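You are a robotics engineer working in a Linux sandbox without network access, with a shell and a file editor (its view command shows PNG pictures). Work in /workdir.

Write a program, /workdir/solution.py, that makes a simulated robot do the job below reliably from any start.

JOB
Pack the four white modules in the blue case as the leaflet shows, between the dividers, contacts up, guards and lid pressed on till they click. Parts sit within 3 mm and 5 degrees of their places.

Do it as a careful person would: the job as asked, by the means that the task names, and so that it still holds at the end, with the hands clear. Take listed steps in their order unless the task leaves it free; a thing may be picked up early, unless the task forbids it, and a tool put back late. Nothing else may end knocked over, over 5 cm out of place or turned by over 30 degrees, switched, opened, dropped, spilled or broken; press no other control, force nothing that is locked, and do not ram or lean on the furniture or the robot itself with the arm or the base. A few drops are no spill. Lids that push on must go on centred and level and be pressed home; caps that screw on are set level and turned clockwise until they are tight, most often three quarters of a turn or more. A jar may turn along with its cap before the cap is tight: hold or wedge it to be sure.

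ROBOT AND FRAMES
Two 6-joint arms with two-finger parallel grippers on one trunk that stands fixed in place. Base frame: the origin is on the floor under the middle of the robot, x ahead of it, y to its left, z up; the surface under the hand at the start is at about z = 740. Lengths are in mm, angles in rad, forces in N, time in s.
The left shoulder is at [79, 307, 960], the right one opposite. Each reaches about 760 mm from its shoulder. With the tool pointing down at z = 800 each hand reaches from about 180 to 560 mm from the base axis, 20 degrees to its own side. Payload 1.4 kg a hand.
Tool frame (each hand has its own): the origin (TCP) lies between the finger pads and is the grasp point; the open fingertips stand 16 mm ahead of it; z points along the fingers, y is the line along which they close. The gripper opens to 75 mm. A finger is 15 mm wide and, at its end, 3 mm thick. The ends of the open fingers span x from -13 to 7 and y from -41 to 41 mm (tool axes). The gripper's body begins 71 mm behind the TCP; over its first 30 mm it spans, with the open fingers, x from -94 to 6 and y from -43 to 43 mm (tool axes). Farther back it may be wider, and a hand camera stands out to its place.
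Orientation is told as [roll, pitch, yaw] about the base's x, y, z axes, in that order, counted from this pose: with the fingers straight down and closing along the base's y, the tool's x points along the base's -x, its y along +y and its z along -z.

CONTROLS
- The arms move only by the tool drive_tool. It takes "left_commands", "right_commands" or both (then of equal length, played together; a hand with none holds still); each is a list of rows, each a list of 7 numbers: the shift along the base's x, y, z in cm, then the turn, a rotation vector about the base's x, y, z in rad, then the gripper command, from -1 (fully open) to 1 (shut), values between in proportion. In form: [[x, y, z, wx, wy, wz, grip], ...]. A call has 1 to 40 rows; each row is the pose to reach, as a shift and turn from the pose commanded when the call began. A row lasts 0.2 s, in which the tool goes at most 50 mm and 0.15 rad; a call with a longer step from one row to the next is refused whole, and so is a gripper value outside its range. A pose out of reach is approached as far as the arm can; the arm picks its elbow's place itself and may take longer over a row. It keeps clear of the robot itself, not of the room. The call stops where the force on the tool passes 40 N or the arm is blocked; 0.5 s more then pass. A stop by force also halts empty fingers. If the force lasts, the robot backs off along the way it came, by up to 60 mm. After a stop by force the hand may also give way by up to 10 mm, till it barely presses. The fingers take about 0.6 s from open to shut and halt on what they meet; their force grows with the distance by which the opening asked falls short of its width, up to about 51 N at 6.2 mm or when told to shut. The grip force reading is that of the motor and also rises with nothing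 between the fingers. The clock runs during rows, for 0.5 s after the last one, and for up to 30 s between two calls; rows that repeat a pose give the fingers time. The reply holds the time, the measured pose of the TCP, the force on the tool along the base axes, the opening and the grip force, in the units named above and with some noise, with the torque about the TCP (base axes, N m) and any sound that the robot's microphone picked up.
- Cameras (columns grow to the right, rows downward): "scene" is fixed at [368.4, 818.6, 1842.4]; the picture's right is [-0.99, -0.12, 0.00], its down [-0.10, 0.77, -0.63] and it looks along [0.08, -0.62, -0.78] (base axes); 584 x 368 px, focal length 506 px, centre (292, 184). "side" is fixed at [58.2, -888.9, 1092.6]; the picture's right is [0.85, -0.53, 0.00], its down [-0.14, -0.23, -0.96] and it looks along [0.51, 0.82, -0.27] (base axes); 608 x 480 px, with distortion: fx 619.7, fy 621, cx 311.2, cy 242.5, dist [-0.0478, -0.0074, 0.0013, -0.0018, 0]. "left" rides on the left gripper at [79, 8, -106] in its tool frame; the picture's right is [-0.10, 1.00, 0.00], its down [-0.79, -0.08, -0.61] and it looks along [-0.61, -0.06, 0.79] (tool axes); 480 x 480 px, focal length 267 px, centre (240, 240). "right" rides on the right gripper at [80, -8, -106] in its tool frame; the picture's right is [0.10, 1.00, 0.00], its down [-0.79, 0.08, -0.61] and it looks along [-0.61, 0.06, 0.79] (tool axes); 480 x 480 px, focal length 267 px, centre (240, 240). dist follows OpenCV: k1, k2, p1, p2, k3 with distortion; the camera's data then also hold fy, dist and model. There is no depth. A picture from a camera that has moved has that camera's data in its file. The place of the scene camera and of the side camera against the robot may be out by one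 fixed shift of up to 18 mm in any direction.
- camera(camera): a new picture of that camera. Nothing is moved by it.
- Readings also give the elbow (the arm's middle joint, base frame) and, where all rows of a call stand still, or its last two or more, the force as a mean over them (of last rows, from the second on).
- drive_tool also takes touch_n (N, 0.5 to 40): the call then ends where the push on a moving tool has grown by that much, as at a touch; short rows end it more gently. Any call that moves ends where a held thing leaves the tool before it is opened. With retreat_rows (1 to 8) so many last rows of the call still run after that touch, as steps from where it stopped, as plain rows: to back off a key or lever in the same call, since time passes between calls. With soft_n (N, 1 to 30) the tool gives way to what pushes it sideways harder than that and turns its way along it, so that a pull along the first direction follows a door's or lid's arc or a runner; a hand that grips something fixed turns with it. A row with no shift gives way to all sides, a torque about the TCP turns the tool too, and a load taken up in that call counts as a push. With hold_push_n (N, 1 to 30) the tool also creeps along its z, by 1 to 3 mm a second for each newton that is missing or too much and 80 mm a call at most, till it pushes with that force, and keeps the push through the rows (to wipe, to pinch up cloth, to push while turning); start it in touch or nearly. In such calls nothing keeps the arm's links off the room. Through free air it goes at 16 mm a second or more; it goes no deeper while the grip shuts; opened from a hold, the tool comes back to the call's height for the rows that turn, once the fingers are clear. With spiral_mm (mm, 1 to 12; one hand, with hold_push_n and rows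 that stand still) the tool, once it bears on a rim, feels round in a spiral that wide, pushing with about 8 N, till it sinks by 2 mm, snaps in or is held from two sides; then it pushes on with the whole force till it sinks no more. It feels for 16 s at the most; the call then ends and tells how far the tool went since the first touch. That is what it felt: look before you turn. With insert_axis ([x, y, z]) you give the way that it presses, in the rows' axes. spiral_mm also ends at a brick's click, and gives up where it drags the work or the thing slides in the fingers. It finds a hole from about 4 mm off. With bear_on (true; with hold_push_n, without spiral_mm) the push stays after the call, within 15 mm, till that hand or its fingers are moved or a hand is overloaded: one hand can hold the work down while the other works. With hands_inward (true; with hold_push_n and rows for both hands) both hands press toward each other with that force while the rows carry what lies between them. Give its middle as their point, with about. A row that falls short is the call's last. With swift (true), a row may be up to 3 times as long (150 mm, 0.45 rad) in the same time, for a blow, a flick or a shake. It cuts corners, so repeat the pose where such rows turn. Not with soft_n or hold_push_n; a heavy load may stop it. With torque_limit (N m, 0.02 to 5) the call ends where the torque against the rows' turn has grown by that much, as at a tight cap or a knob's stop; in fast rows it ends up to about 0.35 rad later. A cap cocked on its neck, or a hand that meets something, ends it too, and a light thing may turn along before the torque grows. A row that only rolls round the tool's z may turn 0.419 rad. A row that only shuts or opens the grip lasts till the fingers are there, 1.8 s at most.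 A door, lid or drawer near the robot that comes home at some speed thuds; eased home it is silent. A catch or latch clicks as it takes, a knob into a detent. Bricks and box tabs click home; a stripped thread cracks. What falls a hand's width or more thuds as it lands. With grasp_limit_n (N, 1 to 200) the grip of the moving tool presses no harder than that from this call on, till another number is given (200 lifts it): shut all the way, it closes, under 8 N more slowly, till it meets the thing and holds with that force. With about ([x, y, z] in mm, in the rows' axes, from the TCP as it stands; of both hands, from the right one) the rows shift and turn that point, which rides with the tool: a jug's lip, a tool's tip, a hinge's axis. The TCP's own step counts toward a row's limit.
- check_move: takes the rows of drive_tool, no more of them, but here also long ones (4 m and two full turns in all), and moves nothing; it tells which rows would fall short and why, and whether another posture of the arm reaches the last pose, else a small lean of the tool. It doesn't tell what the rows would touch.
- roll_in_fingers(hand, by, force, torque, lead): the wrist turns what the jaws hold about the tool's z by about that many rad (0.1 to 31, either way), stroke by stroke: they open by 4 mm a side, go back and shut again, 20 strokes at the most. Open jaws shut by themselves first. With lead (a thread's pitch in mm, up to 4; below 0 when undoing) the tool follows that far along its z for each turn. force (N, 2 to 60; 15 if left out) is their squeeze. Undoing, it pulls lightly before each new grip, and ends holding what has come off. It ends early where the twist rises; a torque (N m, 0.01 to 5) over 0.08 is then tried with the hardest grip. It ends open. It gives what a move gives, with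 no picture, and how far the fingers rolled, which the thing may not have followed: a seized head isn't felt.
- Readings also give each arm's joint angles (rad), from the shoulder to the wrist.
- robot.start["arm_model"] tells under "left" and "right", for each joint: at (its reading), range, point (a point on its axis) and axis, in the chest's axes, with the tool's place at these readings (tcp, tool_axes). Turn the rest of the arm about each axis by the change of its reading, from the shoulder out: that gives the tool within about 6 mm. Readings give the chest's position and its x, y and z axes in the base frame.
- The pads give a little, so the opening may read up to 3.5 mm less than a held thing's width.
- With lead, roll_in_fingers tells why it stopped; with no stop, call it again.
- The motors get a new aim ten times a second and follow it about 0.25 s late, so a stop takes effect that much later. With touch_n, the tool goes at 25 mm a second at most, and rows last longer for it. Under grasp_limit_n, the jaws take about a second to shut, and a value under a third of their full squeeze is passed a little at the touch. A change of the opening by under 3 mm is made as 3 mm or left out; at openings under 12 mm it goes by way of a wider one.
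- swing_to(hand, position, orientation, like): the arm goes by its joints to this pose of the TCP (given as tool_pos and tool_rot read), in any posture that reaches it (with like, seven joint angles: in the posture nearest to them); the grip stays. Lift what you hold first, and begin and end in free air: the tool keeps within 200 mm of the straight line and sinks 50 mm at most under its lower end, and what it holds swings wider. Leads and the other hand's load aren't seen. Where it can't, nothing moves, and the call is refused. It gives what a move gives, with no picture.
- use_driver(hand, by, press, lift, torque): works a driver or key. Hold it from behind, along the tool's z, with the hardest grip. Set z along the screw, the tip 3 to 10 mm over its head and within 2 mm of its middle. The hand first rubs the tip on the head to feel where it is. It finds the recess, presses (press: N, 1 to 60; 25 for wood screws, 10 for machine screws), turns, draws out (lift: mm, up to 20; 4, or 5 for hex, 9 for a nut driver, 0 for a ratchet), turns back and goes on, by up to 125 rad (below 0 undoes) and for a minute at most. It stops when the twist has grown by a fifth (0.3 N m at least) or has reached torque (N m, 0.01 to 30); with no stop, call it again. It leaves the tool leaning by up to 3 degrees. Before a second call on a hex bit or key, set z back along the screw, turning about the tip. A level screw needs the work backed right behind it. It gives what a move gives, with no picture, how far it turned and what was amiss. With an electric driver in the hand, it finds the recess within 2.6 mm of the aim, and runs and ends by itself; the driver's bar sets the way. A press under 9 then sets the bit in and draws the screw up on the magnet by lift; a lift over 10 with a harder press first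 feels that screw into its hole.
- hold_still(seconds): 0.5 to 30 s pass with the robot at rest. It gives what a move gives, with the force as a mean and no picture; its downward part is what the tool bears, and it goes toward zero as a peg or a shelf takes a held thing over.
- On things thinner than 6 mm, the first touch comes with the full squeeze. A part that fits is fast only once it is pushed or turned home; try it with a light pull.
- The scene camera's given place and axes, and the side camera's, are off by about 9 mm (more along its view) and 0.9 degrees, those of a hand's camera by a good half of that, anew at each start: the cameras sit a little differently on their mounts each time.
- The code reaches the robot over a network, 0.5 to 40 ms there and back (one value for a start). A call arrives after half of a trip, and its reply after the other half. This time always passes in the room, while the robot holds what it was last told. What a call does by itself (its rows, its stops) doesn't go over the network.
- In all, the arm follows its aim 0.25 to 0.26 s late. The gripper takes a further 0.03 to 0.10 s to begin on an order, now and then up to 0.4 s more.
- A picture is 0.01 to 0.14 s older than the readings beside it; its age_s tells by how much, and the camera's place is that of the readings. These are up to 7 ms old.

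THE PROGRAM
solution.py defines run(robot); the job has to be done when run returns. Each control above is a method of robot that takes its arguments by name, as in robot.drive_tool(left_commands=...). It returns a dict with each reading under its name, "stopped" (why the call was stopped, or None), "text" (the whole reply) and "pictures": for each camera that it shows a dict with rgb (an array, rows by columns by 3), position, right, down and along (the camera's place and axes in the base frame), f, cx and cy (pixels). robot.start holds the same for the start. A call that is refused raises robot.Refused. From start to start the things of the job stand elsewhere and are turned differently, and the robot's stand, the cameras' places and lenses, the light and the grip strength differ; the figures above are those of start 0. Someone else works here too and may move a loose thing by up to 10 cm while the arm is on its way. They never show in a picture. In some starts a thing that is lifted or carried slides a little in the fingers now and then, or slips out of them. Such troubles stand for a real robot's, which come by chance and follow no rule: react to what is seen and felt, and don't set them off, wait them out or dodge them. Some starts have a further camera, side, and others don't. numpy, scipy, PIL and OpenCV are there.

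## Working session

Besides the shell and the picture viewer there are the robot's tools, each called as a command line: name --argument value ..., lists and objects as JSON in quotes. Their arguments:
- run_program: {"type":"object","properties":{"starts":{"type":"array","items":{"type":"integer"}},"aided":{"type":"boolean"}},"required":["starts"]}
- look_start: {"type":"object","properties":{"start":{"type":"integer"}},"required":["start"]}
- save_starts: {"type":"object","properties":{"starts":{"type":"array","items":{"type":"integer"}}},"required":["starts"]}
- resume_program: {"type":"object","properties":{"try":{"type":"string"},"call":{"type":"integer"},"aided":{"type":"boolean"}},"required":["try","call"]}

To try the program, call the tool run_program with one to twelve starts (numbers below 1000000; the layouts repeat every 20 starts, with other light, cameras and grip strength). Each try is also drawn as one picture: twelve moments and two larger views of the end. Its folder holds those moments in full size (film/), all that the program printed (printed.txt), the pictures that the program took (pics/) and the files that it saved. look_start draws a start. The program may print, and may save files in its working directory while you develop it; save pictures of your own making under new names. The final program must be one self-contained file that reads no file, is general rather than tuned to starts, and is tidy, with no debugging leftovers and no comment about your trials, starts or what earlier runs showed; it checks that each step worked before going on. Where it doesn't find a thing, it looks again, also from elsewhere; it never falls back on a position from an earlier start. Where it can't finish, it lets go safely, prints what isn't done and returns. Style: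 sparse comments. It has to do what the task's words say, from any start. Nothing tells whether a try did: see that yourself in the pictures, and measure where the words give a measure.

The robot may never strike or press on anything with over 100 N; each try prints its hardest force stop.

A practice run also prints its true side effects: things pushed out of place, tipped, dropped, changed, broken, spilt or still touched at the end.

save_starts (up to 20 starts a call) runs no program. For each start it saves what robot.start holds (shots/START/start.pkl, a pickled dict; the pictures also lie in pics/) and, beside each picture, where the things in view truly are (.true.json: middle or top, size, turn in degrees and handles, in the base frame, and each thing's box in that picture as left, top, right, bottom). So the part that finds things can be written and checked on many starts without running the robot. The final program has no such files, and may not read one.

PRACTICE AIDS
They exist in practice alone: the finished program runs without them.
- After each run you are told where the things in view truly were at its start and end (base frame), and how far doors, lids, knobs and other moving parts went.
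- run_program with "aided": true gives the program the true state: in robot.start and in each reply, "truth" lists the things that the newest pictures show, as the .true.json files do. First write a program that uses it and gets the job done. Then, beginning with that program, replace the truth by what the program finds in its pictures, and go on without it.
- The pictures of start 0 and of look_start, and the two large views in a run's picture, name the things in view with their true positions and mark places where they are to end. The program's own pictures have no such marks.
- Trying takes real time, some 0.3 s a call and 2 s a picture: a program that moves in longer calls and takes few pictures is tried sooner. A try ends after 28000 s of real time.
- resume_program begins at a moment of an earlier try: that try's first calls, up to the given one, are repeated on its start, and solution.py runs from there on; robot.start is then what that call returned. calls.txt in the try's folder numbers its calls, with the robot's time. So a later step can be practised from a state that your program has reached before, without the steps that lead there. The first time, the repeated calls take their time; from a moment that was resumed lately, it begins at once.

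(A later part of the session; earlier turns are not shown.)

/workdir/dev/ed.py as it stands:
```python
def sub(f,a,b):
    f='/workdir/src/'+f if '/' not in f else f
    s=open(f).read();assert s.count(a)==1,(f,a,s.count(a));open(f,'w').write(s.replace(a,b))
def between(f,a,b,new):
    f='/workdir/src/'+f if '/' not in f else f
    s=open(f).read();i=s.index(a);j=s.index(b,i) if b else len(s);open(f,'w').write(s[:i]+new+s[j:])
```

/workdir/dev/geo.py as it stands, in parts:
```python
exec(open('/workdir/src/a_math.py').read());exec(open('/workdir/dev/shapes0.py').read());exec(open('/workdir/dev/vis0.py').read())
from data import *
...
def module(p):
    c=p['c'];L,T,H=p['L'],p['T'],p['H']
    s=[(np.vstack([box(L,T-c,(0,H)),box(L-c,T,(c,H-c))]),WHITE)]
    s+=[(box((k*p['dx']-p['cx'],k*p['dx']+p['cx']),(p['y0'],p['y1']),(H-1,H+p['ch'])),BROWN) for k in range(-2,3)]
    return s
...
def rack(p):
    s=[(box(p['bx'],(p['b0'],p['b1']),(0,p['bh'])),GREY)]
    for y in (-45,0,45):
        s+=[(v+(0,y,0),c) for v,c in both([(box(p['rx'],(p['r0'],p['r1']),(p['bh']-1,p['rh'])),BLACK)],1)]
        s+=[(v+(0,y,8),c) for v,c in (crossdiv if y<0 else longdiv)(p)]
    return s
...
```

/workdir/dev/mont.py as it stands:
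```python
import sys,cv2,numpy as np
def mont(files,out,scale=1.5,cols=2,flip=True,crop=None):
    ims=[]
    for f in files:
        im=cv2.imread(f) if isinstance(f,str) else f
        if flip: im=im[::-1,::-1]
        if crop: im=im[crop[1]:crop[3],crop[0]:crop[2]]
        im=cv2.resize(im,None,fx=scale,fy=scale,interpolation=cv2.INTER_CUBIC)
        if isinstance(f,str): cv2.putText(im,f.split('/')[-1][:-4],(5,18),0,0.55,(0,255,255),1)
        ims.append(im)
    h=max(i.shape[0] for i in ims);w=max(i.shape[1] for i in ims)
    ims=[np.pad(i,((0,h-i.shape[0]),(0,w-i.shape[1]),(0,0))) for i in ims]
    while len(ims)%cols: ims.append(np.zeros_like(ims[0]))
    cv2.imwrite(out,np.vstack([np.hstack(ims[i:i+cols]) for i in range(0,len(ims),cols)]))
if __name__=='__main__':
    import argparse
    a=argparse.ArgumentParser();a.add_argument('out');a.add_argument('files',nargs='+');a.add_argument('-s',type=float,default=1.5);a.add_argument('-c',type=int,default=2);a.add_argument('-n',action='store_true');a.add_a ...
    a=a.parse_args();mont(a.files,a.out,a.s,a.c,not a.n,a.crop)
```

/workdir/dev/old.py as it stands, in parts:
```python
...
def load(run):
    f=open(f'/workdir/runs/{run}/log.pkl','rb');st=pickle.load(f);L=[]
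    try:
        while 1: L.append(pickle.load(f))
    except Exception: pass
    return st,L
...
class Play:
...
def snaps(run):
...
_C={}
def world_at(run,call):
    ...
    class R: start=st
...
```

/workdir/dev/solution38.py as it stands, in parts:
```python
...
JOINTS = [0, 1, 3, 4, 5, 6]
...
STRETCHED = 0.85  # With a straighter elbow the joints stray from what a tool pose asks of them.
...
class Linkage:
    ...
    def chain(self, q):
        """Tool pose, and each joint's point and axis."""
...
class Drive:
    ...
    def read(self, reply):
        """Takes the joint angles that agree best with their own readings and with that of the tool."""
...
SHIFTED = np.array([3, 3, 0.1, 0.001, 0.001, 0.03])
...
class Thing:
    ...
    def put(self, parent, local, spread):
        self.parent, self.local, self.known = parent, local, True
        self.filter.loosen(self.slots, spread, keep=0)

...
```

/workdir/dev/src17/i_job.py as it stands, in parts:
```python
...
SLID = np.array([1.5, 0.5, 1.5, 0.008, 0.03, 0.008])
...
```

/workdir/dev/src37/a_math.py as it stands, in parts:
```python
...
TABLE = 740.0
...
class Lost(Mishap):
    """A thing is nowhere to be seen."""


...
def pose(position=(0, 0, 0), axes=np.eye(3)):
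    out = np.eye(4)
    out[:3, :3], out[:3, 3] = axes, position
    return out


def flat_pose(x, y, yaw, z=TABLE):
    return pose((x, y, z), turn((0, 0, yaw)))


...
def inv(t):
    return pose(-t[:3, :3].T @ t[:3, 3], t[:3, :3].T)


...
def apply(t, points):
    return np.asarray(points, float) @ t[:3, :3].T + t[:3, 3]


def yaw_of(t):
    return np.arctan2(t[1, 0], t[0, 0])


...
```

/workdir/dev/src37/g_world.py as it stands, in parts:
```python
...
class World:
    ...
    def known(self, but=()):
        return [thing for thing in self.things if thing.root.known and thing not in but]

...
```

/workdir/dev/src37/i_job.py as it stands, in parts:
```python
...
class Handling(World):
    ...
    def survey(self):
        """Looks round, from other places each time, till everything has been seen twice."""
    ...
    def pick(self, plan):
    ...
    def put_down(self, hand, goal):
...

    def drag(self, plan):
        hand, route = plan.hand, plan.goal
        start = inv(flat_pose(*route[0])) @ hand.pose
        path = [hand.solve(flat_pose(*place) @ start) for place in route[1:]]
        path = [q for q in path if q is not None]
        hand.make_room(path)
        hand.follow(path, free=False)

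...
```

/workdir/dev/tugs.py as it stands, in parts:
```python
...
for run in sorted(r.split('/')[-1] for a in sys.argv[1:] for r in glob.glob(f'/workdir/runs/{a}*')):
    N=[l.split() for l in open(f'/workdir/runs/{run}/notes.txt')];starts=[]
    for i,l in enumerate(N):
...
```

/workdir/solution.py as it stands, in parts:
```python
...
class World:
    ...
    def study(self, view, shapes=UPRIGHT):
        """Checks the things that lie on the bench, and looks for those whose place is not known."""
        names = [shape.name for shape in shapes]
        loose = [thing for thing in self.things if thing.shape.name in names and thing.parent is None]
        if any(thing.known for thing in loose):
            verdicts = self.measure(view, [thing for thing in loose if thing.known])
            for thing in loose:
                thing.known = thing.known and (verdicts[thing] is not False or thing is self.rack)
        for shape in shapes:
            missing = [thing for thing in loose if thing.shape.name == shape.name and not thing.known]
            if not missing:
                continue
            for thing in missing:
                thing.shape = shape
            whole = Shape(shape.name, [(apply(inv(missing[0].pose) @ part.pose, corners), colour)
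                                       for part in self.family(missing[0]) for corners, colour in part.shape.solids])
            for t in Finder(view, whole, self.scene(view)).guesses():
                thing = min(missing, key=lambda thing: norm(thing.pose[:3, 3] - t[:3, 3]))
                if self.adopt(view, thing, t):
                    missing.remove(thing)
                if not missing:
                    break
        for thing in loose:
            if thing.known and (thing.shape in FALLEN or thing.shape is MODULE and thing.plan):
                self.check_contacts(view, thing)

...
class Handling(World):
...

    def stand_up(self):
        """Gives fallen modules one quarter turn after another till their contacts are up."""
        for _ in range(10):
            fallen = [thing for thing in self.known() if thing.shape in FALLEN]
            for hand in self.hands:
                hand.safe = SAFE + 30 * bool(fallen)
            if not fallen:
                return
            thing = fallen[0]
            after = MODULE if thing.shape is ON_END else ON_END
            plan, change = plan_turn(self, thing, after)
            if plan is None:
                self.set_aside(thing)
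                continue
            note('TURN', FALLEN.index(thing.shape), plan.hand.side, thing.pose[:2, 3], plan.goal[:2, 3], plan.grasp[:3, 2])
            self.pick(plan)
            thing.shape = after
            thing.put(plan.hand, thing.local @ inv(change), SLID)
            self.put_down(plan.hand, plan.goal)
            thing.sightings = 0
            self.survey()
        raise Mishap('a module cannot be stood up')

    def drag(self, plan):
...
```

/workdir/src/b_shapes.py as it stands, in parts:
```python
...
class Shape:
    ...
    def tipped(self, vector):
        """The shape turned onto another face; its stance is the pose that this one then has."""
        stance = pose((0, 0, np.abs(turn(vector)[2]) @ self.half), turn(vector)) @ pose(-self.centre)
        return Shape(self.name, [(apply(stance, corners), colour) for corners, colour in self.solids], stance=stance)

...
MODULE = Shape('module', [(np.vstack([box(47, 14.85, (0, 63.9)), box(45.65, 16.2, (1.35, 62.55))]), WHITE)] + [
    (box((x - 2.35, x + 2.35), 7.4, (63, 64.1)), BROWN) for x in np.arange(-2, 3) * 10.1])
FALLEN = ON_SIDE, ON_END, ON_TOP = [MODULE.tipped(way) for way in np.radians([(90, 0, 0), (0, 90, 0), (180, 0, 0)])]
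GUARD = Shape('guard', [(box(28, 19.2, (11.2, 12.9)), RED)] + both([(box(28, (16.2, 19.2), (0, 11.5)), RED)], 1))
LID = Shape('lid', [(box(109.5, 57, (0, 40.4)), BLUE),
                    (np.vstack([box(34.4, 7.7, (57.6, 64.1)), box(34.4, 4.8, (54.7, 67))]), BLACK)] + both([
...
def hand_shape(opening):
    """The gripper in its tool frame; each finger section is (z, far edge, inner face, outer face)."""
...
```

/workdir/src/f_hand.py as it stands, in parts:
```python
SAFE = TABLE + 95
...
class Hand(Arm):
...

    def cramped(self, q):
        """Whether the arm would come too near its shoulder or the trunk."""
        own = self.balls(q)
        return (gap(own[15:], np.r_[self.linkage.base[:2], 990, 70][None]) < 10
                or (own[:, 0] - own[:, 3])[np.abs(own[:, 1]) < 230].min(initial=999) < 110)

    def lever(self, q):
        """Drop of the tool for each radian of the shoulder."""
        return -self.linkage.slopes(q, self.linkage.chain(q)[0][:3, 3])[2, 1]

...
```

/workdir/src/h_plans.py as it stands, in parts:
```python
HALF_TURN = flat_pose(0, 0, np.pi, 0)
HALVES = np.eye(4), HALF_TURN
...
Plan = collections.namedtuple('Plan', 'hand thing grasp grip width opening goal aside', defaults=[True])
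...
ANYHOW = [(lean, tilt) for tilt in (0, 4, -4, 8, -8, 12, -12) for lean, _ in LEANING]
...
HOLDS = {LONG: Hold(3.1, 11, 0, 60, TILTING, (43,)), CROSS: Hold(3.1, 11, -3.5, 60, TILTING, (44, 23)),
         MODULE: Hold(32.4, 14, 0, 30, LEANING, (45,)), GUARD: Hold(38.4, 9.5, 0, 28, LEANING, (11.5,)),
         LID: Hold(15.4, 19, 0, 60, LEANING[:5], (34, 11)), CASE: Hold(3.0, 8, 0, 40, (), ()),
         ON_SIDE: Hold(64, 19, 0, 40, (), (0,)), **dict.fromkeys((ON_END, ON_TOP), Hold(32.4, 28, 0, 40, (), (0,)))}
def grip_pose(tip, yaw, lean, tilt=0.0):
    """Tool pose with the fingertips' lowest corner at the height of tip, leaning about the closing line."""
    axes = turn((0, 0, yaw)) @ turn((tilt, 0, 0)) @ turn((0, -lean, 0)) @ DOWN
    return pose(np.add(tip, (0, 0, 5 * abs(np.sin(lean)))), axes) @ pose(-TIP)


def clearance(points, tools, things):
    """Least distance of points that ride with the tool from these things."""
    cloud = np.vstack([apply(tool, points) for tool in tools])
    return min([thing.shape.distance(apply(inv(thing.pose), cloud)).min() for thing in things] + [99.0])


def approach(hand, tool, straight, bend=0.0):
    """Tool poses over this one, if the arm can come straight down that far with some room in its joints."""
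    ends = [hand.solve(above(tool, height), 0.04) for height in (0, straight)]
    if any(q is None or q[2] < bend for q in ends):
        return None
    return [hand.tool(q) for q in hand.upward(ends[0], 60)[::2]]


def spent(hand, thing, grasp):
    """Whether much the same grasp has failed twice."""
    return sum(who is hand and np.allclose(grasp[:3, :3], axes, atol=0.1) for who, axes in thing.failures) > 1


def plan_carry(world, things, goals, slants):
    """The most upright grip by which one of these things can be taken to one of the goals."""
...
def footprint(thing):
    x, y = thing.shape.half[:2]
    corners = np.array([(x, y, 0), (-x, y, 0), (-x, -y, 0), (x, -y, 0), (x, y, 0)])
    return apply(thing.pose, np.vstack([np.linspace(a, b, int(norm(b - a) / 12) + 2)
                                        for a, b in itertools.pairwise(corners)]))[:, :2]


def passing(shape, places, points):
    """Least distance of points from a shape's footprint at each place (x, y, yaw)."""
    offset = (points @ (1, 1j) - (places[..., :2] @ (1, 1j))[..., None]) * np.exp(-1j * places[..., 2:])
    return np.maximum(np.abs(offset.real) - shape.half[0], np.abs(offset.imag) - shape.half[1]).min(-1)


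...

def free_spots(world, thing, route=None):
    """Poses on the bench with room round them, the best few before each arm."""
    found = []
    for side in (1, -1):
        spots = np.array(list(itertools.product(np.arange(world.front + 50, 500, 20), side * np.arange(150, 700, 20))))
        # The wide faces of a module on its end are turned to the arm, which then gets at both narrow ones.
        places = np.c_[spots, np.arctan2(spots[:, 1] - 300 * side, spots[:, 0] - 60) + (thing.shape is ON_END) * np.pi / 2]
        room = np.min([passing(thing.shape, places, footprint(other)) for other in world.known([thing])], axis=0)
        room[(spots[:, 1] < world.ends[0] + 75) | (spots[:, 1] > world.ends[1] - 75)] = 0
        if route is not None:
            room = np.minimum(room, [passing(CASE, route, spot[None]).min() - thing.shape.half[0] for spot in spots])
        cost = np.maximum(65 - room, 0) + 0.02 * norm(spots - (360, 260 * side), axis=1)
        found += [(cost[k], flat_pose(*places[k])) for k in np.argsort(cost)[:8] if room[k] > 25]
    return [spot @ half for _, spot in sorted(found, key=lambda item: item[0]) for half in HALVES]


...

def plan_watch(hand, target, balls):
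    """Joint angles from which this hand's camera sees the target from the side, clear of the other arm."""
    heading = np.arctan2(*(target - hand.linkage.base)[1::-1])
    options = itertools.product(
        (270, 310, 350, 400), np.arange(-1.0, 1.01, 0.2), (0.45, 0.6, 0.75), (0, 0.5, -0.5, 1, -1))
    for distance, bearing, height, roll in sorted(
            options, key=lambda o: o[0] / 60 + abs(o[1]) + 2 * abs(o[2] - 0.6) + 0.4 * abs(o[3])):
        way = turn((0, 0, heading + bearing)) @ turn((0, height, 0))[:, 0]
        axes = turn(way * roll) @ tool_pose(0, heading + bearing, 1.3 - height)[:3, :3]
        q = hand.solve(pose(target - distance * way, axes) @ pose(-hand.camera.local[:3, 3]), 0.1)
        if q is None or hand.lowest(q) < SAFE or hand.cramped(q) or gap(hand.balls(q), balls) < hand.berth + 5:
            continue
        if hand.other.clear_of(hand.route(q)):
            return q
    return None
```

run_program --starts '[237,233,240]' --aided true

```text
start 237: the program ran to its end; ended at 359 s after 180 calls; force stops 0; side effects: none; picture: runs/039_start237/film.png
truly, at the start (base frame, mm): transit case middle [505.0, -142.0, 764.0], turned -100.0 degrees; long divider middle [545.0, 130.0, 771.0], turned -90.0 degrees; long divider middle [590.0, 130.0, 771.0], turned -90.0 degrees; cross divider middle [500.0, 130.0, 771.0], turned -90.0 degrees; white module middle [321.0, -250.0, 772.0], turned 15.0 degrees; white module middle [381.0, -363.0, 772.0], turned -33.0 degrees; white module middle [386.0, -470.0, 772.0], turned -1.0 degrees; white module middle [442.0, -578.0, 772.0], turned 6.0 degrees; contact guard middle [327.0, -89.0, 746.0], turned 33.0 degrees; contact guard middle [351.0, 21.0, 746.0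], turned 0.0 degrees; contact guard middle [338.0, 174.0, 746.0], turned 2.0 degrees; contact guard middle [371.0, 256.0, 746.0], turned -173.0 degrees; case lid middle [616.0, -412.0, 773.0], turned -99.0 degrees
truly, at the end (base frame, mm): transit case middle [505.0, -142.0, 764.0], turned -100.0 degrees; long divider middle [545.0, 130.0, 771.0], turned -90.0 degrees; long divider middle [590.0, 130.0, 771.0], turned -90.0 degrees; cross divider middle [500.0, 130.0, 771.0], turned -90.0 degrees; white module middle [308.0, -228.0, 787.0], turned 61.0 degrees; white module middle [381.0, -363.0, 772.0], turned -33.0 degrees; white module middle [386.0, -470.0, 772.0], turned -1.0 degrees; white module middle [442.0, -578.0, 772.0], turned 6.0 degrees; contact guard middle [327.0, -89.0, 746.0], turned 33.0 degrees; contact guard middle [351.0, 21.0, 746.0], turned 0.0 degrees; contact guard middle [338.0, 174.0, 746.0], turned 2.0 degrees; contact guard middle [371.0, 256.0, 746.0], turned -173.0 degrees; case lid middle [616.0, -412.0, 773.0], turned -99.0 degrees
FAILED the right arm did not get to its aim

start 233: the program ran to its end; ended at 296 s after 138 calls; force stops 0; side effects: none; picture: runs/039_start233/film.png
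truly, at the start (base frame, mm): transit case middle [545.0, -39.0, 764.0], turned -107.0 degrees; long divider middle [545.0, 230.0, 771.0], turned -90.0 degrees; long divider middle [590.0, 230.0, 771.0], turned -90.0 degrees; cross divider middle [500.0, 230.0, 771.0], turned -90.0 degrees; white module middle [406.0, -229.0, 772.0], turned -5.0 degrees; white module middle [401.0, -294.0, 772.0], turned -12.0 degrees; white module middle [393.0, -376.0, 772.0], turned 0.0 degrees; white module middle [393.0, -459.0, 772.0], turned 23.0 degrees; contact guard middle [403.0, 29.0, 746.0], turned 17.0 degrees; contact guard middle [313.0, 92.0, 746.0], turned 12.0 degrees; contact guard middle [416.0, 144.0, 746.0], turned 0.0 degrees; contact guard middle [501.0, 343.0, 746.0], turned -105.0 degrees; case lid middle [587.0, -329.0, 773.0], turned -92.0 degrees
truly, at the end (base frame, mm): transit case middle [545.0, -39.0, 764.0], turned -107.0 degrees; long divider middle [545.0, 230.0, 771.0], turned -90.0 degrees; long divider middle [590.0, 230.0, 771.0], turned -90.0 degrees; cross divider middle [500.0, 230.0, 771.0], turned -90.0 degrees; white module middle [334.0, -132.0, 756.0], turned 14.0 degrees; white module middle [401.0, -294.0, 772.0], turned -12.0 degrees; white module middle [393.0, -376.0, 772.0], turned 0.0 degrees; white module middle [393.0, -459.0, 772.0], turned 23.0 degrees; contact guard middle [403.0, 29.0, 746.0], turned 17.0 degrees; contact guard middle [313.0, 92.0, 746.0], turned 12.0 degrees; contact guard middle [416.0, 144.0, 746.0], turned 0.0 degrees; contact guard middle [501.0, 343.0, 746.0], turned -105.0 degrees; case lid middle [587.0, -329.0, 773.0], turned -92.0 degrees
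FAILED the right arm did not get to its aim

start 240: the program ran to its end; ended at 3110 s after 2477 calls; force stops 0; side effects: none; picture: runs/039_start240/film.png
truly, at the start (base frame, mm): transit case middle [572.0, -127.0, 764.0], turned -23.0 degrees; long divider middle [595.0, 180.0, 771.0], turned -90.0 degrees; long divider middle [640.0, 180.0, 771.0], turned -90.0 degrees; cross divider middle [550.0, 180.0, 771.0], turned -90.0 degrees; white module middle [418.0, -283.0, 772.0], turned 10.0 degrees; white module middle [461.0, -351.0, 772.0], turned -2.0 degrees; white module middle [453.0, -411.0, 772.0], turned -12.0 degrees; white module middle [453.0, -525.0, 772.0], turned 14.0 degrees; contact guard middle [510.0, 27.0, 746.0], turned 35.0 degrees; contact guard middle [407.0, 44.0, 746.0], turned 127.0 degrees; contact guard middle [370.0, 199.0, 746.0], turned -29.0 degrees; contact guard middle [401.0, 320.0, 746.0], turned 12.0 degrees; case lid middle [612.0, -422.0, 773.0], turned -97.0 degrees
truly, at the end (base frame, mm): transit case middle [572.0, -127.0, 764.0], turned -23.0 degrees; long divider middle [595.0, 180.0, 771.0], turned -90.0 degrees; long divider middle [640.0, 180.0, 771.0], turned -90.0 degrees; cross divider middle [550.0, 180.0, 771.0], turned -90.0 degrees; white module middle [373.0, -223.0, 772.0], turned 60.0 degrees; white module middle [387.0, -677.0, 756.0], turned 129.0 degrees; white module middle [453.0, -411.0, 772.0], turned -12.0 degrees; white module middle [453.0, -525.0, 772.0], turned 14.0 degrees; contact guard middle [510.0, 27.0, 746.0], turned 35.0 degrees; contact guard middle [407.0, 44.0, 746.0], turned 127.0 degrees; contact guard middle [370.0, 199.0, 746.0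], turned -29.0 degrees; contact guard middle [401.0, 320.0, 746.0], turned 12.0 degrees; case lid middle [612.0, -422.0, 773.0], turned -97.0 degrees
0 calls 94 [ 361. -230.  740.]
FAILED a module cannot be stood up
```

```bash
cd /workdir; for s in 237 233; do echo == $s; cut -c1-190 runs/039_start$s/notes.txt | head -42; done; echo == 240; cut -c1-150 runs/039_start240/notes.txt | head -60
```

```text
== 237
40 pick error [-2.31  0.11 -2.07  0.   -0.01 -0.  ] 2.18
46 TIPPED [ 342. -690.] -1.77
48   miss 48 r mo104/158 0.77
50   miss 50 r mo36/77 0.77
64   miss 64 r mo49/159 0.77
64 contacts 64.10 0.79084605 0.75930035 0.36
66 TURN 0 right [ 339.3  -684.21] [ 302. -230.] [ 0.5   0.   -0.87]
78 pick error [-0.46 -0.17 -0.03 -0.   -0.   -0.  ] 1.69
94 TURN 1 right [ 299.02 -230.82] [ 302. -230.] [-0.64  0.   -0.77]
99 TEXT right hand out of reach, approached as far as the arm can: row 6 (row 6: the arm would meet the robot's body; short by 7.0 mm and 0.0 rad)
99 MISHAP the right arm did not get to its aim
101 TURN 1 right [ 299.14 -230.64] [ 302. -230.] [-0.64  0.   -0.77]
106 TEXT right hand out of reach, approached as far as the arm can: row 6 (row 6: the arm would meet the robot's body; short by 7.0 mm and 0.0 rad)
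106 MISHAP the right arm did not get to its aim
110 TURN 1 right [ 299.3  -230.59] [ 302. -230.] [-0.64  0.   -0.77]
115 TEXT right hand out of reach, approached as far as the arm can: row 6 (row 6: the arm would meet the robot's body; short by 8.0 mm and 0.0 rad)
115 MISHAP the right arm did not get to its aim
119 TURN 1 right [ 299.38 -230.59] [ 302. -230.] [-0.64  0.   -0.77]
124 TEXT right hand out of reach, approached as far as the arm can: row 6 (row 6: the arm would meet the robot's body; short by 8.0 mm and 0.0 rad)
124 MISHAP the right arm did not get to its aim
128 TURN 1 right [ 299.42 -230.58] [ 302. -230.] [-0.64  0.   -0.77]
133 TEXT right hand out of reach, approached as far as the arm can: row 6 (row 6: the arm would meet the robot's body; short by 8.0 mm and 0.0 rad)
133 MISHAP the right arm did not get to its aim
137 TURN 1 right [ 299.45 -230.57] [ 302. -230.] [-0.64  0.   -0.77]
142 TEXT right hand out of reach, approached as far as the arm can: row 6 (row 6: the arm would meet the robot's body; short by 8.0 mm and 0.0 rad)
142 MISHAP the right arm did not get to its aim
146 TURN 1 right [ 299.49 -230.56] [ 302. -230.] [-0.64  0.   -0.77]
151 TEXT right hand out of reach, approached as far as the arm can: row 6 (row 6: the arm would meet the robot's body; short by 8.0 mm and 0.0 rad)
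151 MISHAP the right arm did not get to its aim
155 TURN 1 right [ 299.51 -230.56] [ 302. -230.] [-0.64  0.   -0.77]
160 TEXT right hand out of reach, approached as far as the arm can: row 6 (row 6: the arm would meet the robot's body; short by 7.0 mm and 0.0 rad)
160 MISHAP the right arm did not get to its aim
164 TURN 1 right [ 299.53 -230.54] [ 302. -230.] [-0.64  0.   -0.77]
169 TEXT right hand out of reach, approached as far as the arm can: row 6 (row 6: the arm would meet the robot's body; short by 7.0 mm and 0.0 rad)
169 MISHAP the right arm did not get to its aim
173 TURN 1 right [ 299.53 -230.54] [ 302. -230.] [-0.64  0.   -0.77]
178 TEXT right hand out of reach, approached as far as the arm can: row 7 (row 7: the arm would meet the robot's body; short by 9.0 mm and 0.0 rad)
178 MISHAP the right arm did not get to its aim
178 FAILED the right arm did not get to its aim
180 real 347.49 cpu 48.94
== 233
47 pick error [-1.03  0.06 -0.45 -0.    0.    0.  ] 1.74
52 TIPPED [ 330. -150.] 0.24
72 TURN 0 right [ 328.43 -132.6 ] [ 290. -190.] [ 0.5   0.   -0.87]
75 TEXT right hand out of reach, approached as far as the arm can: row 4 (row 4: the arm would meet the robot's body; short by 6.0 mm and 0.0 rad)
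75 MISHAP the right arm did not get to its aim
77 TURN 0 right [ 326.64 -133.77] [ 290. -190.] [ 0.5   0.   -0.87]
80 TEXT right hand out of reach, approached as far as the arm can: row 4 (row 4: the arm would meet the robot's body; short by 4.0 mm and 0.0 rad)
80 MISHAP the right arm did not get to its aim
84 TURN 0 right [ 326.49 -133.77] [ 290. -190.] [ 0.5   0.   -0.87]
87 TEXT right hand out of reach, approached as far as the arm can: row 4 (row 4: the arm would meet the robot's body; short by 4.0 mm and 0.0 rad)
87 MISHAP the right arm did not get to its aim
91 TURN 0 right [ 326.45 -133.73] [ 290. -190.] [ 0.5   0.   -0.87]
94 TEXT right hand out of reach, approached as far as the arm can: row 4 (row 4: the arm would meet the robot's body; short by 3.0 mm and 0.0 rad)
94 MISHAP the right arm did not get to its aim
98 TURN 0 right [ 326.46 -133.69] [ 290. -190.] [ 0.5   0.   -0.87]
101 TEXT right hand out of reach, approached as far as the arm can: row 4 (row 4: the arm would meet the robot's body; short by 4.0 mm and 0.0 rad)
101 MISHAP the right arm did not get to its aim
105 TURN 0 right [ 326.42 -133.67] [ 290. -190.] [ 0.5   0.   -0.87]
108 TEXT right hand out of reach, approached as far as the arm can: row 4 (row 4: the arm would meet the robot's body; short by 5.0 mm and 0.0 rad)
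108 MISHAP the right arm did not get to its aim
112 TURN 0 right [ 326.4  -133.65] [ 290. -190.] [ 0.5   0.   -0.87]
115 TEXT right hand out of reach, approached as far as the arm can: row 4 (row 4: the arm would meet the robot's body; short by 4.0 mm and 0.0 rad)
115 MISHAP the right arm did not get to its aim
119 TURN 0 right [ 326.4  -133.61] [ 290. -190.] [ 0.5   0.   -0.87]
122 TEXT right hand out of reach, approached as far as the arm can: row 4 (row 4: the arm would meet the robot's body; short by 3.0 mm and 0.0 rad)
122 MISHAP the right arm did not get to its aim
126 TURN 0 right [ 326.41 -133.58] [ 290. -190.] [ 0.5   0.   -0.87]
129 TEXT right hand out of reach, approached as far as the arm can: row 4 (row 4: the arm would meet the robot's body; short by 4.0 mm and 0.0 rad)
129 MISHAP the right arm did not get to its aim
133 TURN 0 right [ 326.37 -133.59] [ 290. -190.] [ 0.5   0.   -0.87]
136 TEXT right hand out of reach, approached as far as the arm can: row 4 (row 4: the arm would meet the robot's body; short by 4.0 mm and 0.0 rad)
136 MISHAP the right arm did not get to its aim
136 FAILED the right arm did not get to its aim
138 real 283.16 cpu 43.17
== 240
22   miss 22 l mo52/72 0.77
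41 pick error [-0.52 -0.44  0.86 -0.    0.01  0.  ] 1.75
47 TIPPED [ 382. -690.] -1.45
63   miss 63 l mo33/68 0.77
65 contacts 64.10 0.8124938 0.78579336 0.30
67 TURN 0 right [ 372.9  -690.64] [ 362. -250.] [ 0.64  0.   -0.77]
69   miss 69 r mo20/138 
71   miss 71 r mo52/95 0.77
71 MISHAP the module is not where it was
89   miss 89 r mo54/137 0.77
89 contacts 64.10 0.80484074 0.7641343 0.39
91 TURN 0 right [ 393.37 -643.2 ] [ 362. -250.] [ 0.5   0.   -0.87]
102 pick error [ 0.04 -0.48  1.03  0.    0.    0.  ] 1.77
114 contacts 64.10 1.0409464 0.74481606 0.48
116 TURN 1 right [ 363.69 -252.47] [ 362. -230.] [-0.64  0.   -0.77]
127 pick error [ 0.25  0.26  0.07 -0.   -0.    0.  ] 2.52
154 pick error [0.71 0.48 0.24 0.   0.   0.  ] 1.48
160 TIPPED [ 422. -690.] 1.13
162   miss 162 r mo93/137 0.77
166 contacts 64.10 0.7502962 0.74727553 0.81
178   miss 178 r mo95/146 0.77
178 contacts 0 0.8257574 0.75662345 0.45
178 FLIP
180 ASIDE module right [ 410.03 -680.6 ] [ 362. -690.] [ 0.   -0.28  0.  ]
194 pick error [-0.11  0.3   1.18 -0.    0.    0.  ] 0.91
205 ASIDE module right [ 360.13 -689.86] [ 362. -690.] [ 0.   -0.14  0.  ]
215 pick error [-0.14  0.19 -0.46 -0.    0.    0.  ] 0.97
225 ASIDE module right [ 362.9  -691.79] [ 362. -690.] [ 0.   -0.14  0.  ]
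237 pick error [ 0.36 -0.62  1.65 -0.    0.   -0.  ] 0.94
248 ASIDE module right [ 363.58 -692.07] [ 362. -690.] [ 0.   -0.14  0.  ]
259 pick error [ 1.6  -0.68  1.33 -0.    0.    0.  ] 0.95
269 ASIDE module right [ 360.52 -688.46] [ 362. -690.] [ 0.   -0.14  0.  ]
280 pick error [ 1.04 -0.71  1.01 -0.    0.    0.  ] 0.99
290 ASIDE module right [ 363.39 -692.23] [ 362. -690.] [ 0.   -0.14  0.  ]
304 pick error [ 1.68 -0.25  2.   -0.    0.01  0.  ] 0.93
314 ASIDE module right [ 362.6 -692.2] [ 362. -690.] [ 0.   -0.14  0.  ]
325 pick error [ 1.04  0.18  1.43 -0.    0.01  0.  ] 0.94
327   miss 327 r mo64/108 
336 ASIDE module right [ 360.34 -690.11] [ 362. -690.] [ 0.   -0.14  0.  ]
346 pick error [ 1.06 -0.01  1.32 -0.    0.01  0.  ] 0.97
357 ASIDE module right [ 359.89 -689.61] [ 362. -690.] [ 0.   -0.14  0.  ]
371 pick error [ 1.74  0.09  3.16 -0.    0.    0.  ] 1.00
381 ASIDE module right [ 361.53 -689.71] [ 362. -690.] [ 0.   -0.14  0.  ]
392 pick error [-0.26 -0.58 -0.34 -0.   -0.    0.  ] 0.98
394   miss 394 r mo65/109 
403 MISHAP a module cannot be stood up
403 ASIDE module right [ 359.49 -688.72] [ 362. -690.] [ 0.   -0.14  0.  ]
414 pick error [-0.04 -0.05 -0.51 -0.    0.    0.  ] 0.99
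425 ASIDE module right [ 361.13 -689.07] [ 362. -690.] [ 0.   -0.14  0.  ]
438 pick error [ 1.64 -0.33  3.68 -0.    0.01  0.  ] 0.98
449 ASIDE module right [ 361.03 -689.06] [ 362. -690.] [ 0.   -0.14  0.  ]
461 pick error [ 0.72 -1.13  2.18 -0.    0.    0.  ] 0.99
472 ASIDE module right [ 361.81 -692.1 ] [ 362. -690.] [ 0.   -0.14  0.  ]
484 pick error [-0.01 -0.89  1.05  0.   -0.    0.  ] 0.96
495 ASIDE module right [ 362.3  -690.12] [ 362. -690.] [ 0.   -0.14  0.  ]
508 pick error [ 1.07 -0.5   2.47 -0.01  0.    0.  ] 0.97
518 ASIDE module right [ 360.3  -689.55] [ 362. -690.] [ 0.   -0.14  0.  ]
531 pick error [ 0.19 -1.22  2.9   0.    0.    0.  ] 0.98
533   miss 533 r mo61/107 
543 ASIDE module right [ 359.68 -689.44] [ 362. -690.] [ 0.   -0.14  0.  ]
```

```bash
cd /workdir && cat > /tmp/q.py <<'E'
exec(open('/workdir/dev/lib.py').read());exec(open('/workdir/dev/old.py').read())
def note(*a): pass
for run,c in (('039_start237',99),('039_start233',75)):
    st,L=load(run);J,v=world_at(run,c+2);h=J.right
    n,k,e=L[c-1];print(run,n,e['text'][-260:]);R=np.array(k['right_commands']);print(R[:,:3]*10)
    q0=np.array(L[c-2][2]['right_joint angles'])[JOINTS];q=np.array(e['right_joint angles'])[JOINTS]
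    for qq in (q0,q):
        t,p,a=h.linkage.chain(qq);print('q',np.round(qq,2).tolist(),'tcp',t[:3,3],'z',np.round(t[:3,2],2).tolist(),'x',np.round(t[:3,0],2).tolist(),h.cramped(qq));print(p[2:5].tolist() and np.round(p[2:5]).tolist())
    print(h.linkage.base,h.linkage.limits.T)
E
python3 /tmp/q.py; grep -l "robot's body" runs/03[0-6]*/notes.txt | wc -l;  grep -h "robot's body" runs/03[0-6]*/notes.txt | cut -c1-170 | head
```

```text
039_start237 drive_tool far as the arm can: row 6 (row 6: the arm would meet the robot's body; short by 7.0 mm and 0.0 rad)
right joints allow a turn about the tool's z of: [1.047, 0.0]
chest position: [0.1, -0.0, 959.9]
chest axes: [[1.0, 0.0, 0.0], [0.0, 1.0, 0.0], [0.0, 0.0, 1.0]]
[[ -1.1   1.   -1.1]
 [ -0.9   1.1  -7.5]
 [ -0.5   1.3 -13.9]
 [ -0.2   1.5 -20.3]
 [  0.1   1.6 -26.6]
 [  0.4   1.8 -33. ]
 [  0.7   2.  -39.3]
 [  0.7   2.  -39.3]]
0Traceback (most recent call last):
  File "/tmp/q.py", line 6, in <module>
    q0=np.array(L[c-2][2]['right_joint angles'])[JOINTS];q=np.array(e['right_joint angles'])[JOINTS]
                ~~~~~~~~~^^^^^^^^^^^^^^^^^^^^^^
KeyError: 'right_joint angles'
```

```bash
cd /workdir && sed -i "s/L\[c-2\]\[2\]/[x for x in L[:c-1] if 'right_joint angles' in x[2]][-1][2]/" /tmp/q.py && python3 /tmp/q.py | cut -c1-250
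```

```text
039_start237 drive_tool far as the arm can: row 6 (row 6: the arm would meet the robot's body; short by 7.0 mm and 0.0 rad)
right joints allow a turn about the tool's z of: [1.047, 0.0]
chest position: [0.1, -0.0, 959.9]
chest axes: [[1.0, 0.0, 0.0], [0.0, 1.0, 0.0], [0.0, 0.0, 1.0]]
[[ -1.1   1.   -1.1]
 [ -0.9   1.1  -7.5]
 [ -0.5   1.3 -13.9]
 [ -0.2   1.5 -20.3]
 [  0.1   1.6 -26.6]
 [  0.4   1.8 -33. ]
 [  0.7   2.  -39.3]
 [  0.7   2.  -39.3]]
q [0.61, -0.25, 2.6, 0.41, 2.17, 1.0] tcp [ 290.8 -215.4  863.8] z [0.58, -0.28, -0.76] x [-0.66, 0.39, -0.65] False
[[22.0, -327.0, 1216.0], [200.0, -202.0, 1087.0], [223.0, -185.0, 1019.0]]
q [0.61, -0.17, 2.66, 0.26, 2.17, 1.01] tcp [ 292.5 -213.8  839. ] z [0.58, -0.28, -0.76] x [-0.66, 0.39, -0.65] False
[[40.0, -314.0, 1220.0], [201.0, -201.0, 1062.0], [224.0, -184.0, 994.0]]
[  60. -300.  919.] [[-2.5 -1.5  0.5 -1.5  0.1 -2. ]
 [ 2.9  2.   3.   1.5  3.   2. ]]
039_start233 drive_tool as the arm can: row 4 (row 4: the arm would meet the robot's body; short by 6.0 mm and 0.0 rad)
right joints allow a turn about the tool's z of: [1.571, -2.618]
chest position: [-0.1, -0.1, 960.0]
chest axes: [[1.0, 0.0, 0.0], [0.0, 1.0, 0.0], [0.0, 0.0, 1.0]]
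[[ -2.3   2.   -0.6]
 [ -2.4   2.7  -5.6]
 [ -2.6   3.5 -10.5]
 [ -2.7   4.2 -15.5]
 [ -2.9   5.  -20.5]
 [ -2.9   5.  -20.5]]
q [0.64, 0.01, 2.54, 0.07, 1.76, 0.41] tcp [ 305.  -135.1  825.5] z [0.51, 0.14, -0.85] x [-0.84, -0.14, -0.52] True
[[79.0, -286.0, 1224.0], [228.0, -175.0, 1054.0], [258.0, -153.0, 990.0]]
q [0.64, 0.05, 2.55, 0.02, 1.76, 0.42] tcp [ 304.4 -134.1  815.5] z [0.5, 0.14, -0.85] x [-0.84, -0.13, -0.52] False
[[86.0, -280.0, 1224.0], [228.0, -174.0, 1044.0], [258.0, -152.0, 980.0]]
[  60. -300.  919.] [[-2.5 -1.5  0.5 -1.5  0.1 -2. ]
 [ 2.9  2.   3.   1.5  3.   2. ]]
```

View /workdir/runs/039_start237/film.png

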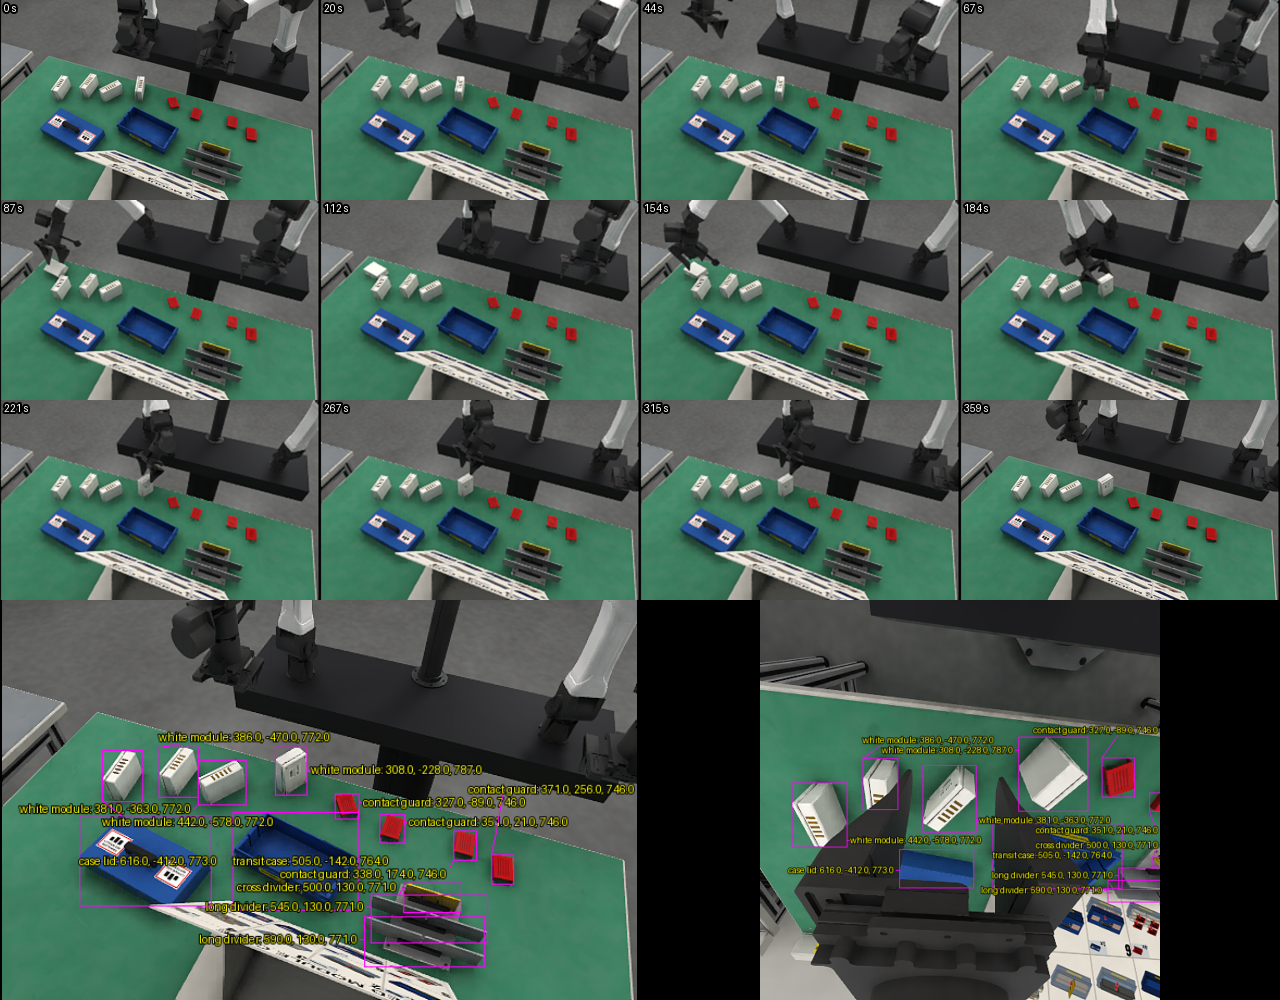

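```bash
cd /workdir && cat > /tmp/e6.py <<'E'
exec(open('/workdir/dev/ed.py').read())
between('f_hand.py',"    def cramped(","    def lever(","")
old=open('/workdir/dev/src37/h_plans.py').read()
watch=old[old.index('def plan_watch('):]
between('h_plans.py',"def free_spots(",None,old[old.index('def free_spots('):old.index('def plan_watch(')].replace("route=None):","route=None, count=8):").replace("np.argsort(cost)[:8]","np.argsort(cost)[:count]")+'''def has_room(world, hand, tool, thing, points):
    """Whether a leaning hand can come down to this pose, clear of the robot's body, the bench and other things."""
    x, _, z = apply(tool, hand_shape(75).points).min(0)
    tools = x > 165 and z > TABLE + 12 and approach(hand, tool, 20, STRETCHED)
    return tools and clearance(points, tools, world.known([thing])) > 12


def turning_grips(world, thing, start):
    """Grips across an upper edge of a fallen module, each with the change of frame that its quarter turn makes."""
    shape = thing.shape
    for lean, half, yaw, hand in itertools.product(np.radians((40, 30, 50, 60, 20)), HALVES, (0, np.pi), world.hands):
        change = NEXT[shape].stance @ half @ inv(shape.stance)
        tip = (change[2, 0] * (shape.half[0] - 28), 0, shape.height - HOLDS[shape].depth)
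        grasp = grip_pose(tip, yaw, -change[2, 0] * lean * np.cos(yaw))
        if not spent(hand, thing, grasp) and has_room(world, hand, start @ grasp, thing, hand_shape(75).points):
            yield hand, grasp, change


def plan_turn(world, thing):
    """A plan, the shape that it leaves and the change of frame: a quarter turn, or else a move to a handier spot."""
    width, spots = HOLDS[thing.shape].width, free_spots(world, thing, count=40)
    spots = [spot @ flat_pose(0, 0, yaw, 0) for yaw in np.radians((90, 45, 135, 0)) for spot in spots]
    for hand, grasp, change in turning_grips(world, thing, thing.pose):
        laden = np.vstack([hand_shape(75).points, apply(inv(grasp), thing.shape.points)])
        for spot in spots:
            if has_room(world, hand, spot @ change @ grasp, thing, laden):
                return Plan(hand, thing, grasp, grasp, width, 75, spot), NEXT[thing.shape], change
    handy = [spot for spot in spots[::3] if len(list(turning_grips(world, thing, spot))) > 2]
    return plan_carry(world, [thing], handy, ANYHOW), thing.shape, np.eye(4)


'''+watch)
sub('b_shapes.py',"FALLEN = ON_SIDE, ON_END, ON_TOP = [MODULE.tipped(way) for way in np.radians([(90, 0, 0), (0, 90, 0), (180, 0, 0)])]\n",
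"ON_SIDE, ON_END, ON_TOP = [MODULE.tipped(way) for way in np.radians([(90, 0, 0), (0, 90, 0), (180, 0, 0)])]\nNEXT = {ON_SIDE: ON_END, ON_TOP: ON_END, ON_END: MODULE}  # The way back to upright for a fallen module.\n")
sub('g_world.py',"thing.shape in FALLEN","thing.shape in NEXT")
between('i_job.py',"    def stand_up(","    def drag(",'''    def stand_up(self):
        """Gives fallen modules one quarter turn after another till their contacts are up."""
        for _ in range(10):
            fallen = [thing for thing in self.known() if thing.shape in NEXT]
            for hand in self.hands:
                hand.safe = SAFE + 30 * bool(fallen)
            if not fallen:
                return
            thing = fallen[0]
            plan, shape, change = plan_turn(self, thing)
            if plan is None:
                break
            note('TURN', [*NEXT, MODULE].index(thing.shape), [*NEXT, MODULE].index(shape), plan.hand.side, thing.pose[:2, 3], plan.goal[:2, 3], plan.grasp[:3, 2])
            thing.failures.append((plan.hand, plan.grasp[:3, :3]))
            self.pick(plan)
            thing.shape = shape
            thing.put(plan.hand, thing.local @ inv(change), SLID)
            self.put_down(plan.hand, plan.goal)
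            thing.sightings, thing.failures = 0, []
            self.survey()
        raise Lost('a fallen module cannot be stood up')

''')
sub('a_math.py','"""A thing is nowhere to be seen."""','"""A thing is nowhere to be seen, or past recovering."""')
E
python3 /tmp/e6.py; cat > dev/turnmap.py <<'E'
exec(open('/workdir/dev/lib.py').read());exec(open('/workdir/dev/old.py').read())
def note(*a): pass
def sim(J,t):
    out=''
    for _ in range(6):
        if t.shape is MODULE: return out
        plan,shape,ch=plan_turn(J,t)
        if plan is None: return out+'!'
        out+='a' if shape is t.shape else 'T';t.shape=shape;t.put(None,plan.goal@flat_pose(*rng.normal(0,(3,3,.02)),0),SHIFTED)
        if shape is ON_END and rng.random()<.3: t.put(None,t.pose@HALF_TURN,SHIFTED)
    return out+'!!'
rng=np.random.default_rng(0)
for run in sys.argv[1:]:
    S=snaps(run);N=[l.split() for l in open(f'/workdir/runs/{run}/notes.txt')]
    c0=[int(l[0]) for l in N if l[1:3]==['PACK','module']][0]
    J,view=world_at(run,c0+2);J.ends=[-700,500] if J.rack.pose[1,3]>100 else [-800,400];_C.clear()
    for h in J.hands: h.held=None
    res=[];t0=time.time()
    for t in [t for t in J.things if t.shape is MODULE]:
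        home=t.pose
        for way in (1,-1):
            t.shape=ON_SIDE;t.put(None,home@flat_pose(0,way*48,rng.normal(0,.2)+np.pi*(way<0),0),SHIFTED)
            room=min(passing(ON_SIDE,np.r_[t.pose[:2,3],yaw_of(t.pose)],footprint(o)) for o in J.known([t]) if o.parent is None)
            res.append('%d:%s'%(room,sim(J,t)) if room>0 else '.')
        t.shape=MODULE;t.put(None,home,SHIFTED)
    print(run,' '.join(res),'%.0fs'%(time.time()-t0),flush=True)
E
python3 dev/turnmap.py $(ls runs | grep 036_ | head -6) & python3 dev/turnmap.py $(ls runs | grep 036_ | tail -6); wait
```

```text
036_start226 15:aTT 11:aTaT 18:TT 97:aTT 63:TT . . 14:aTaaT 61s
036_start227 . 27:aTT 78:aTT . 3:! 96:TT 29:TaaT . 50s
036_start228 . . . . 28:TaT . . 13:Taaaaa!! 39s
036_start229 . 28:aTT 63:TaT . . . 1:aTaT 3:aTT 48s
036_start230 . 3:aTaaaa!! . . 12:aTaT 72:TT 26:aaTT . 60s
036_start231 68:aTT 28:aTT 7:aTaT . . 47:aTT 49:TaT . 44sTraceback (most recent call last):
  File "/workdir/dev/turnmap.py", line 15, in <module>
    c0=[int(l[0]) for l in N if l[1:3]==['PACK','module']][0]
       ~~~~~~~~~~~~~~~~~~~~~~~~~~~~~~~~~~~~~~~~~~~~~~~~~~~^^^
IndexError: list index out of range
```

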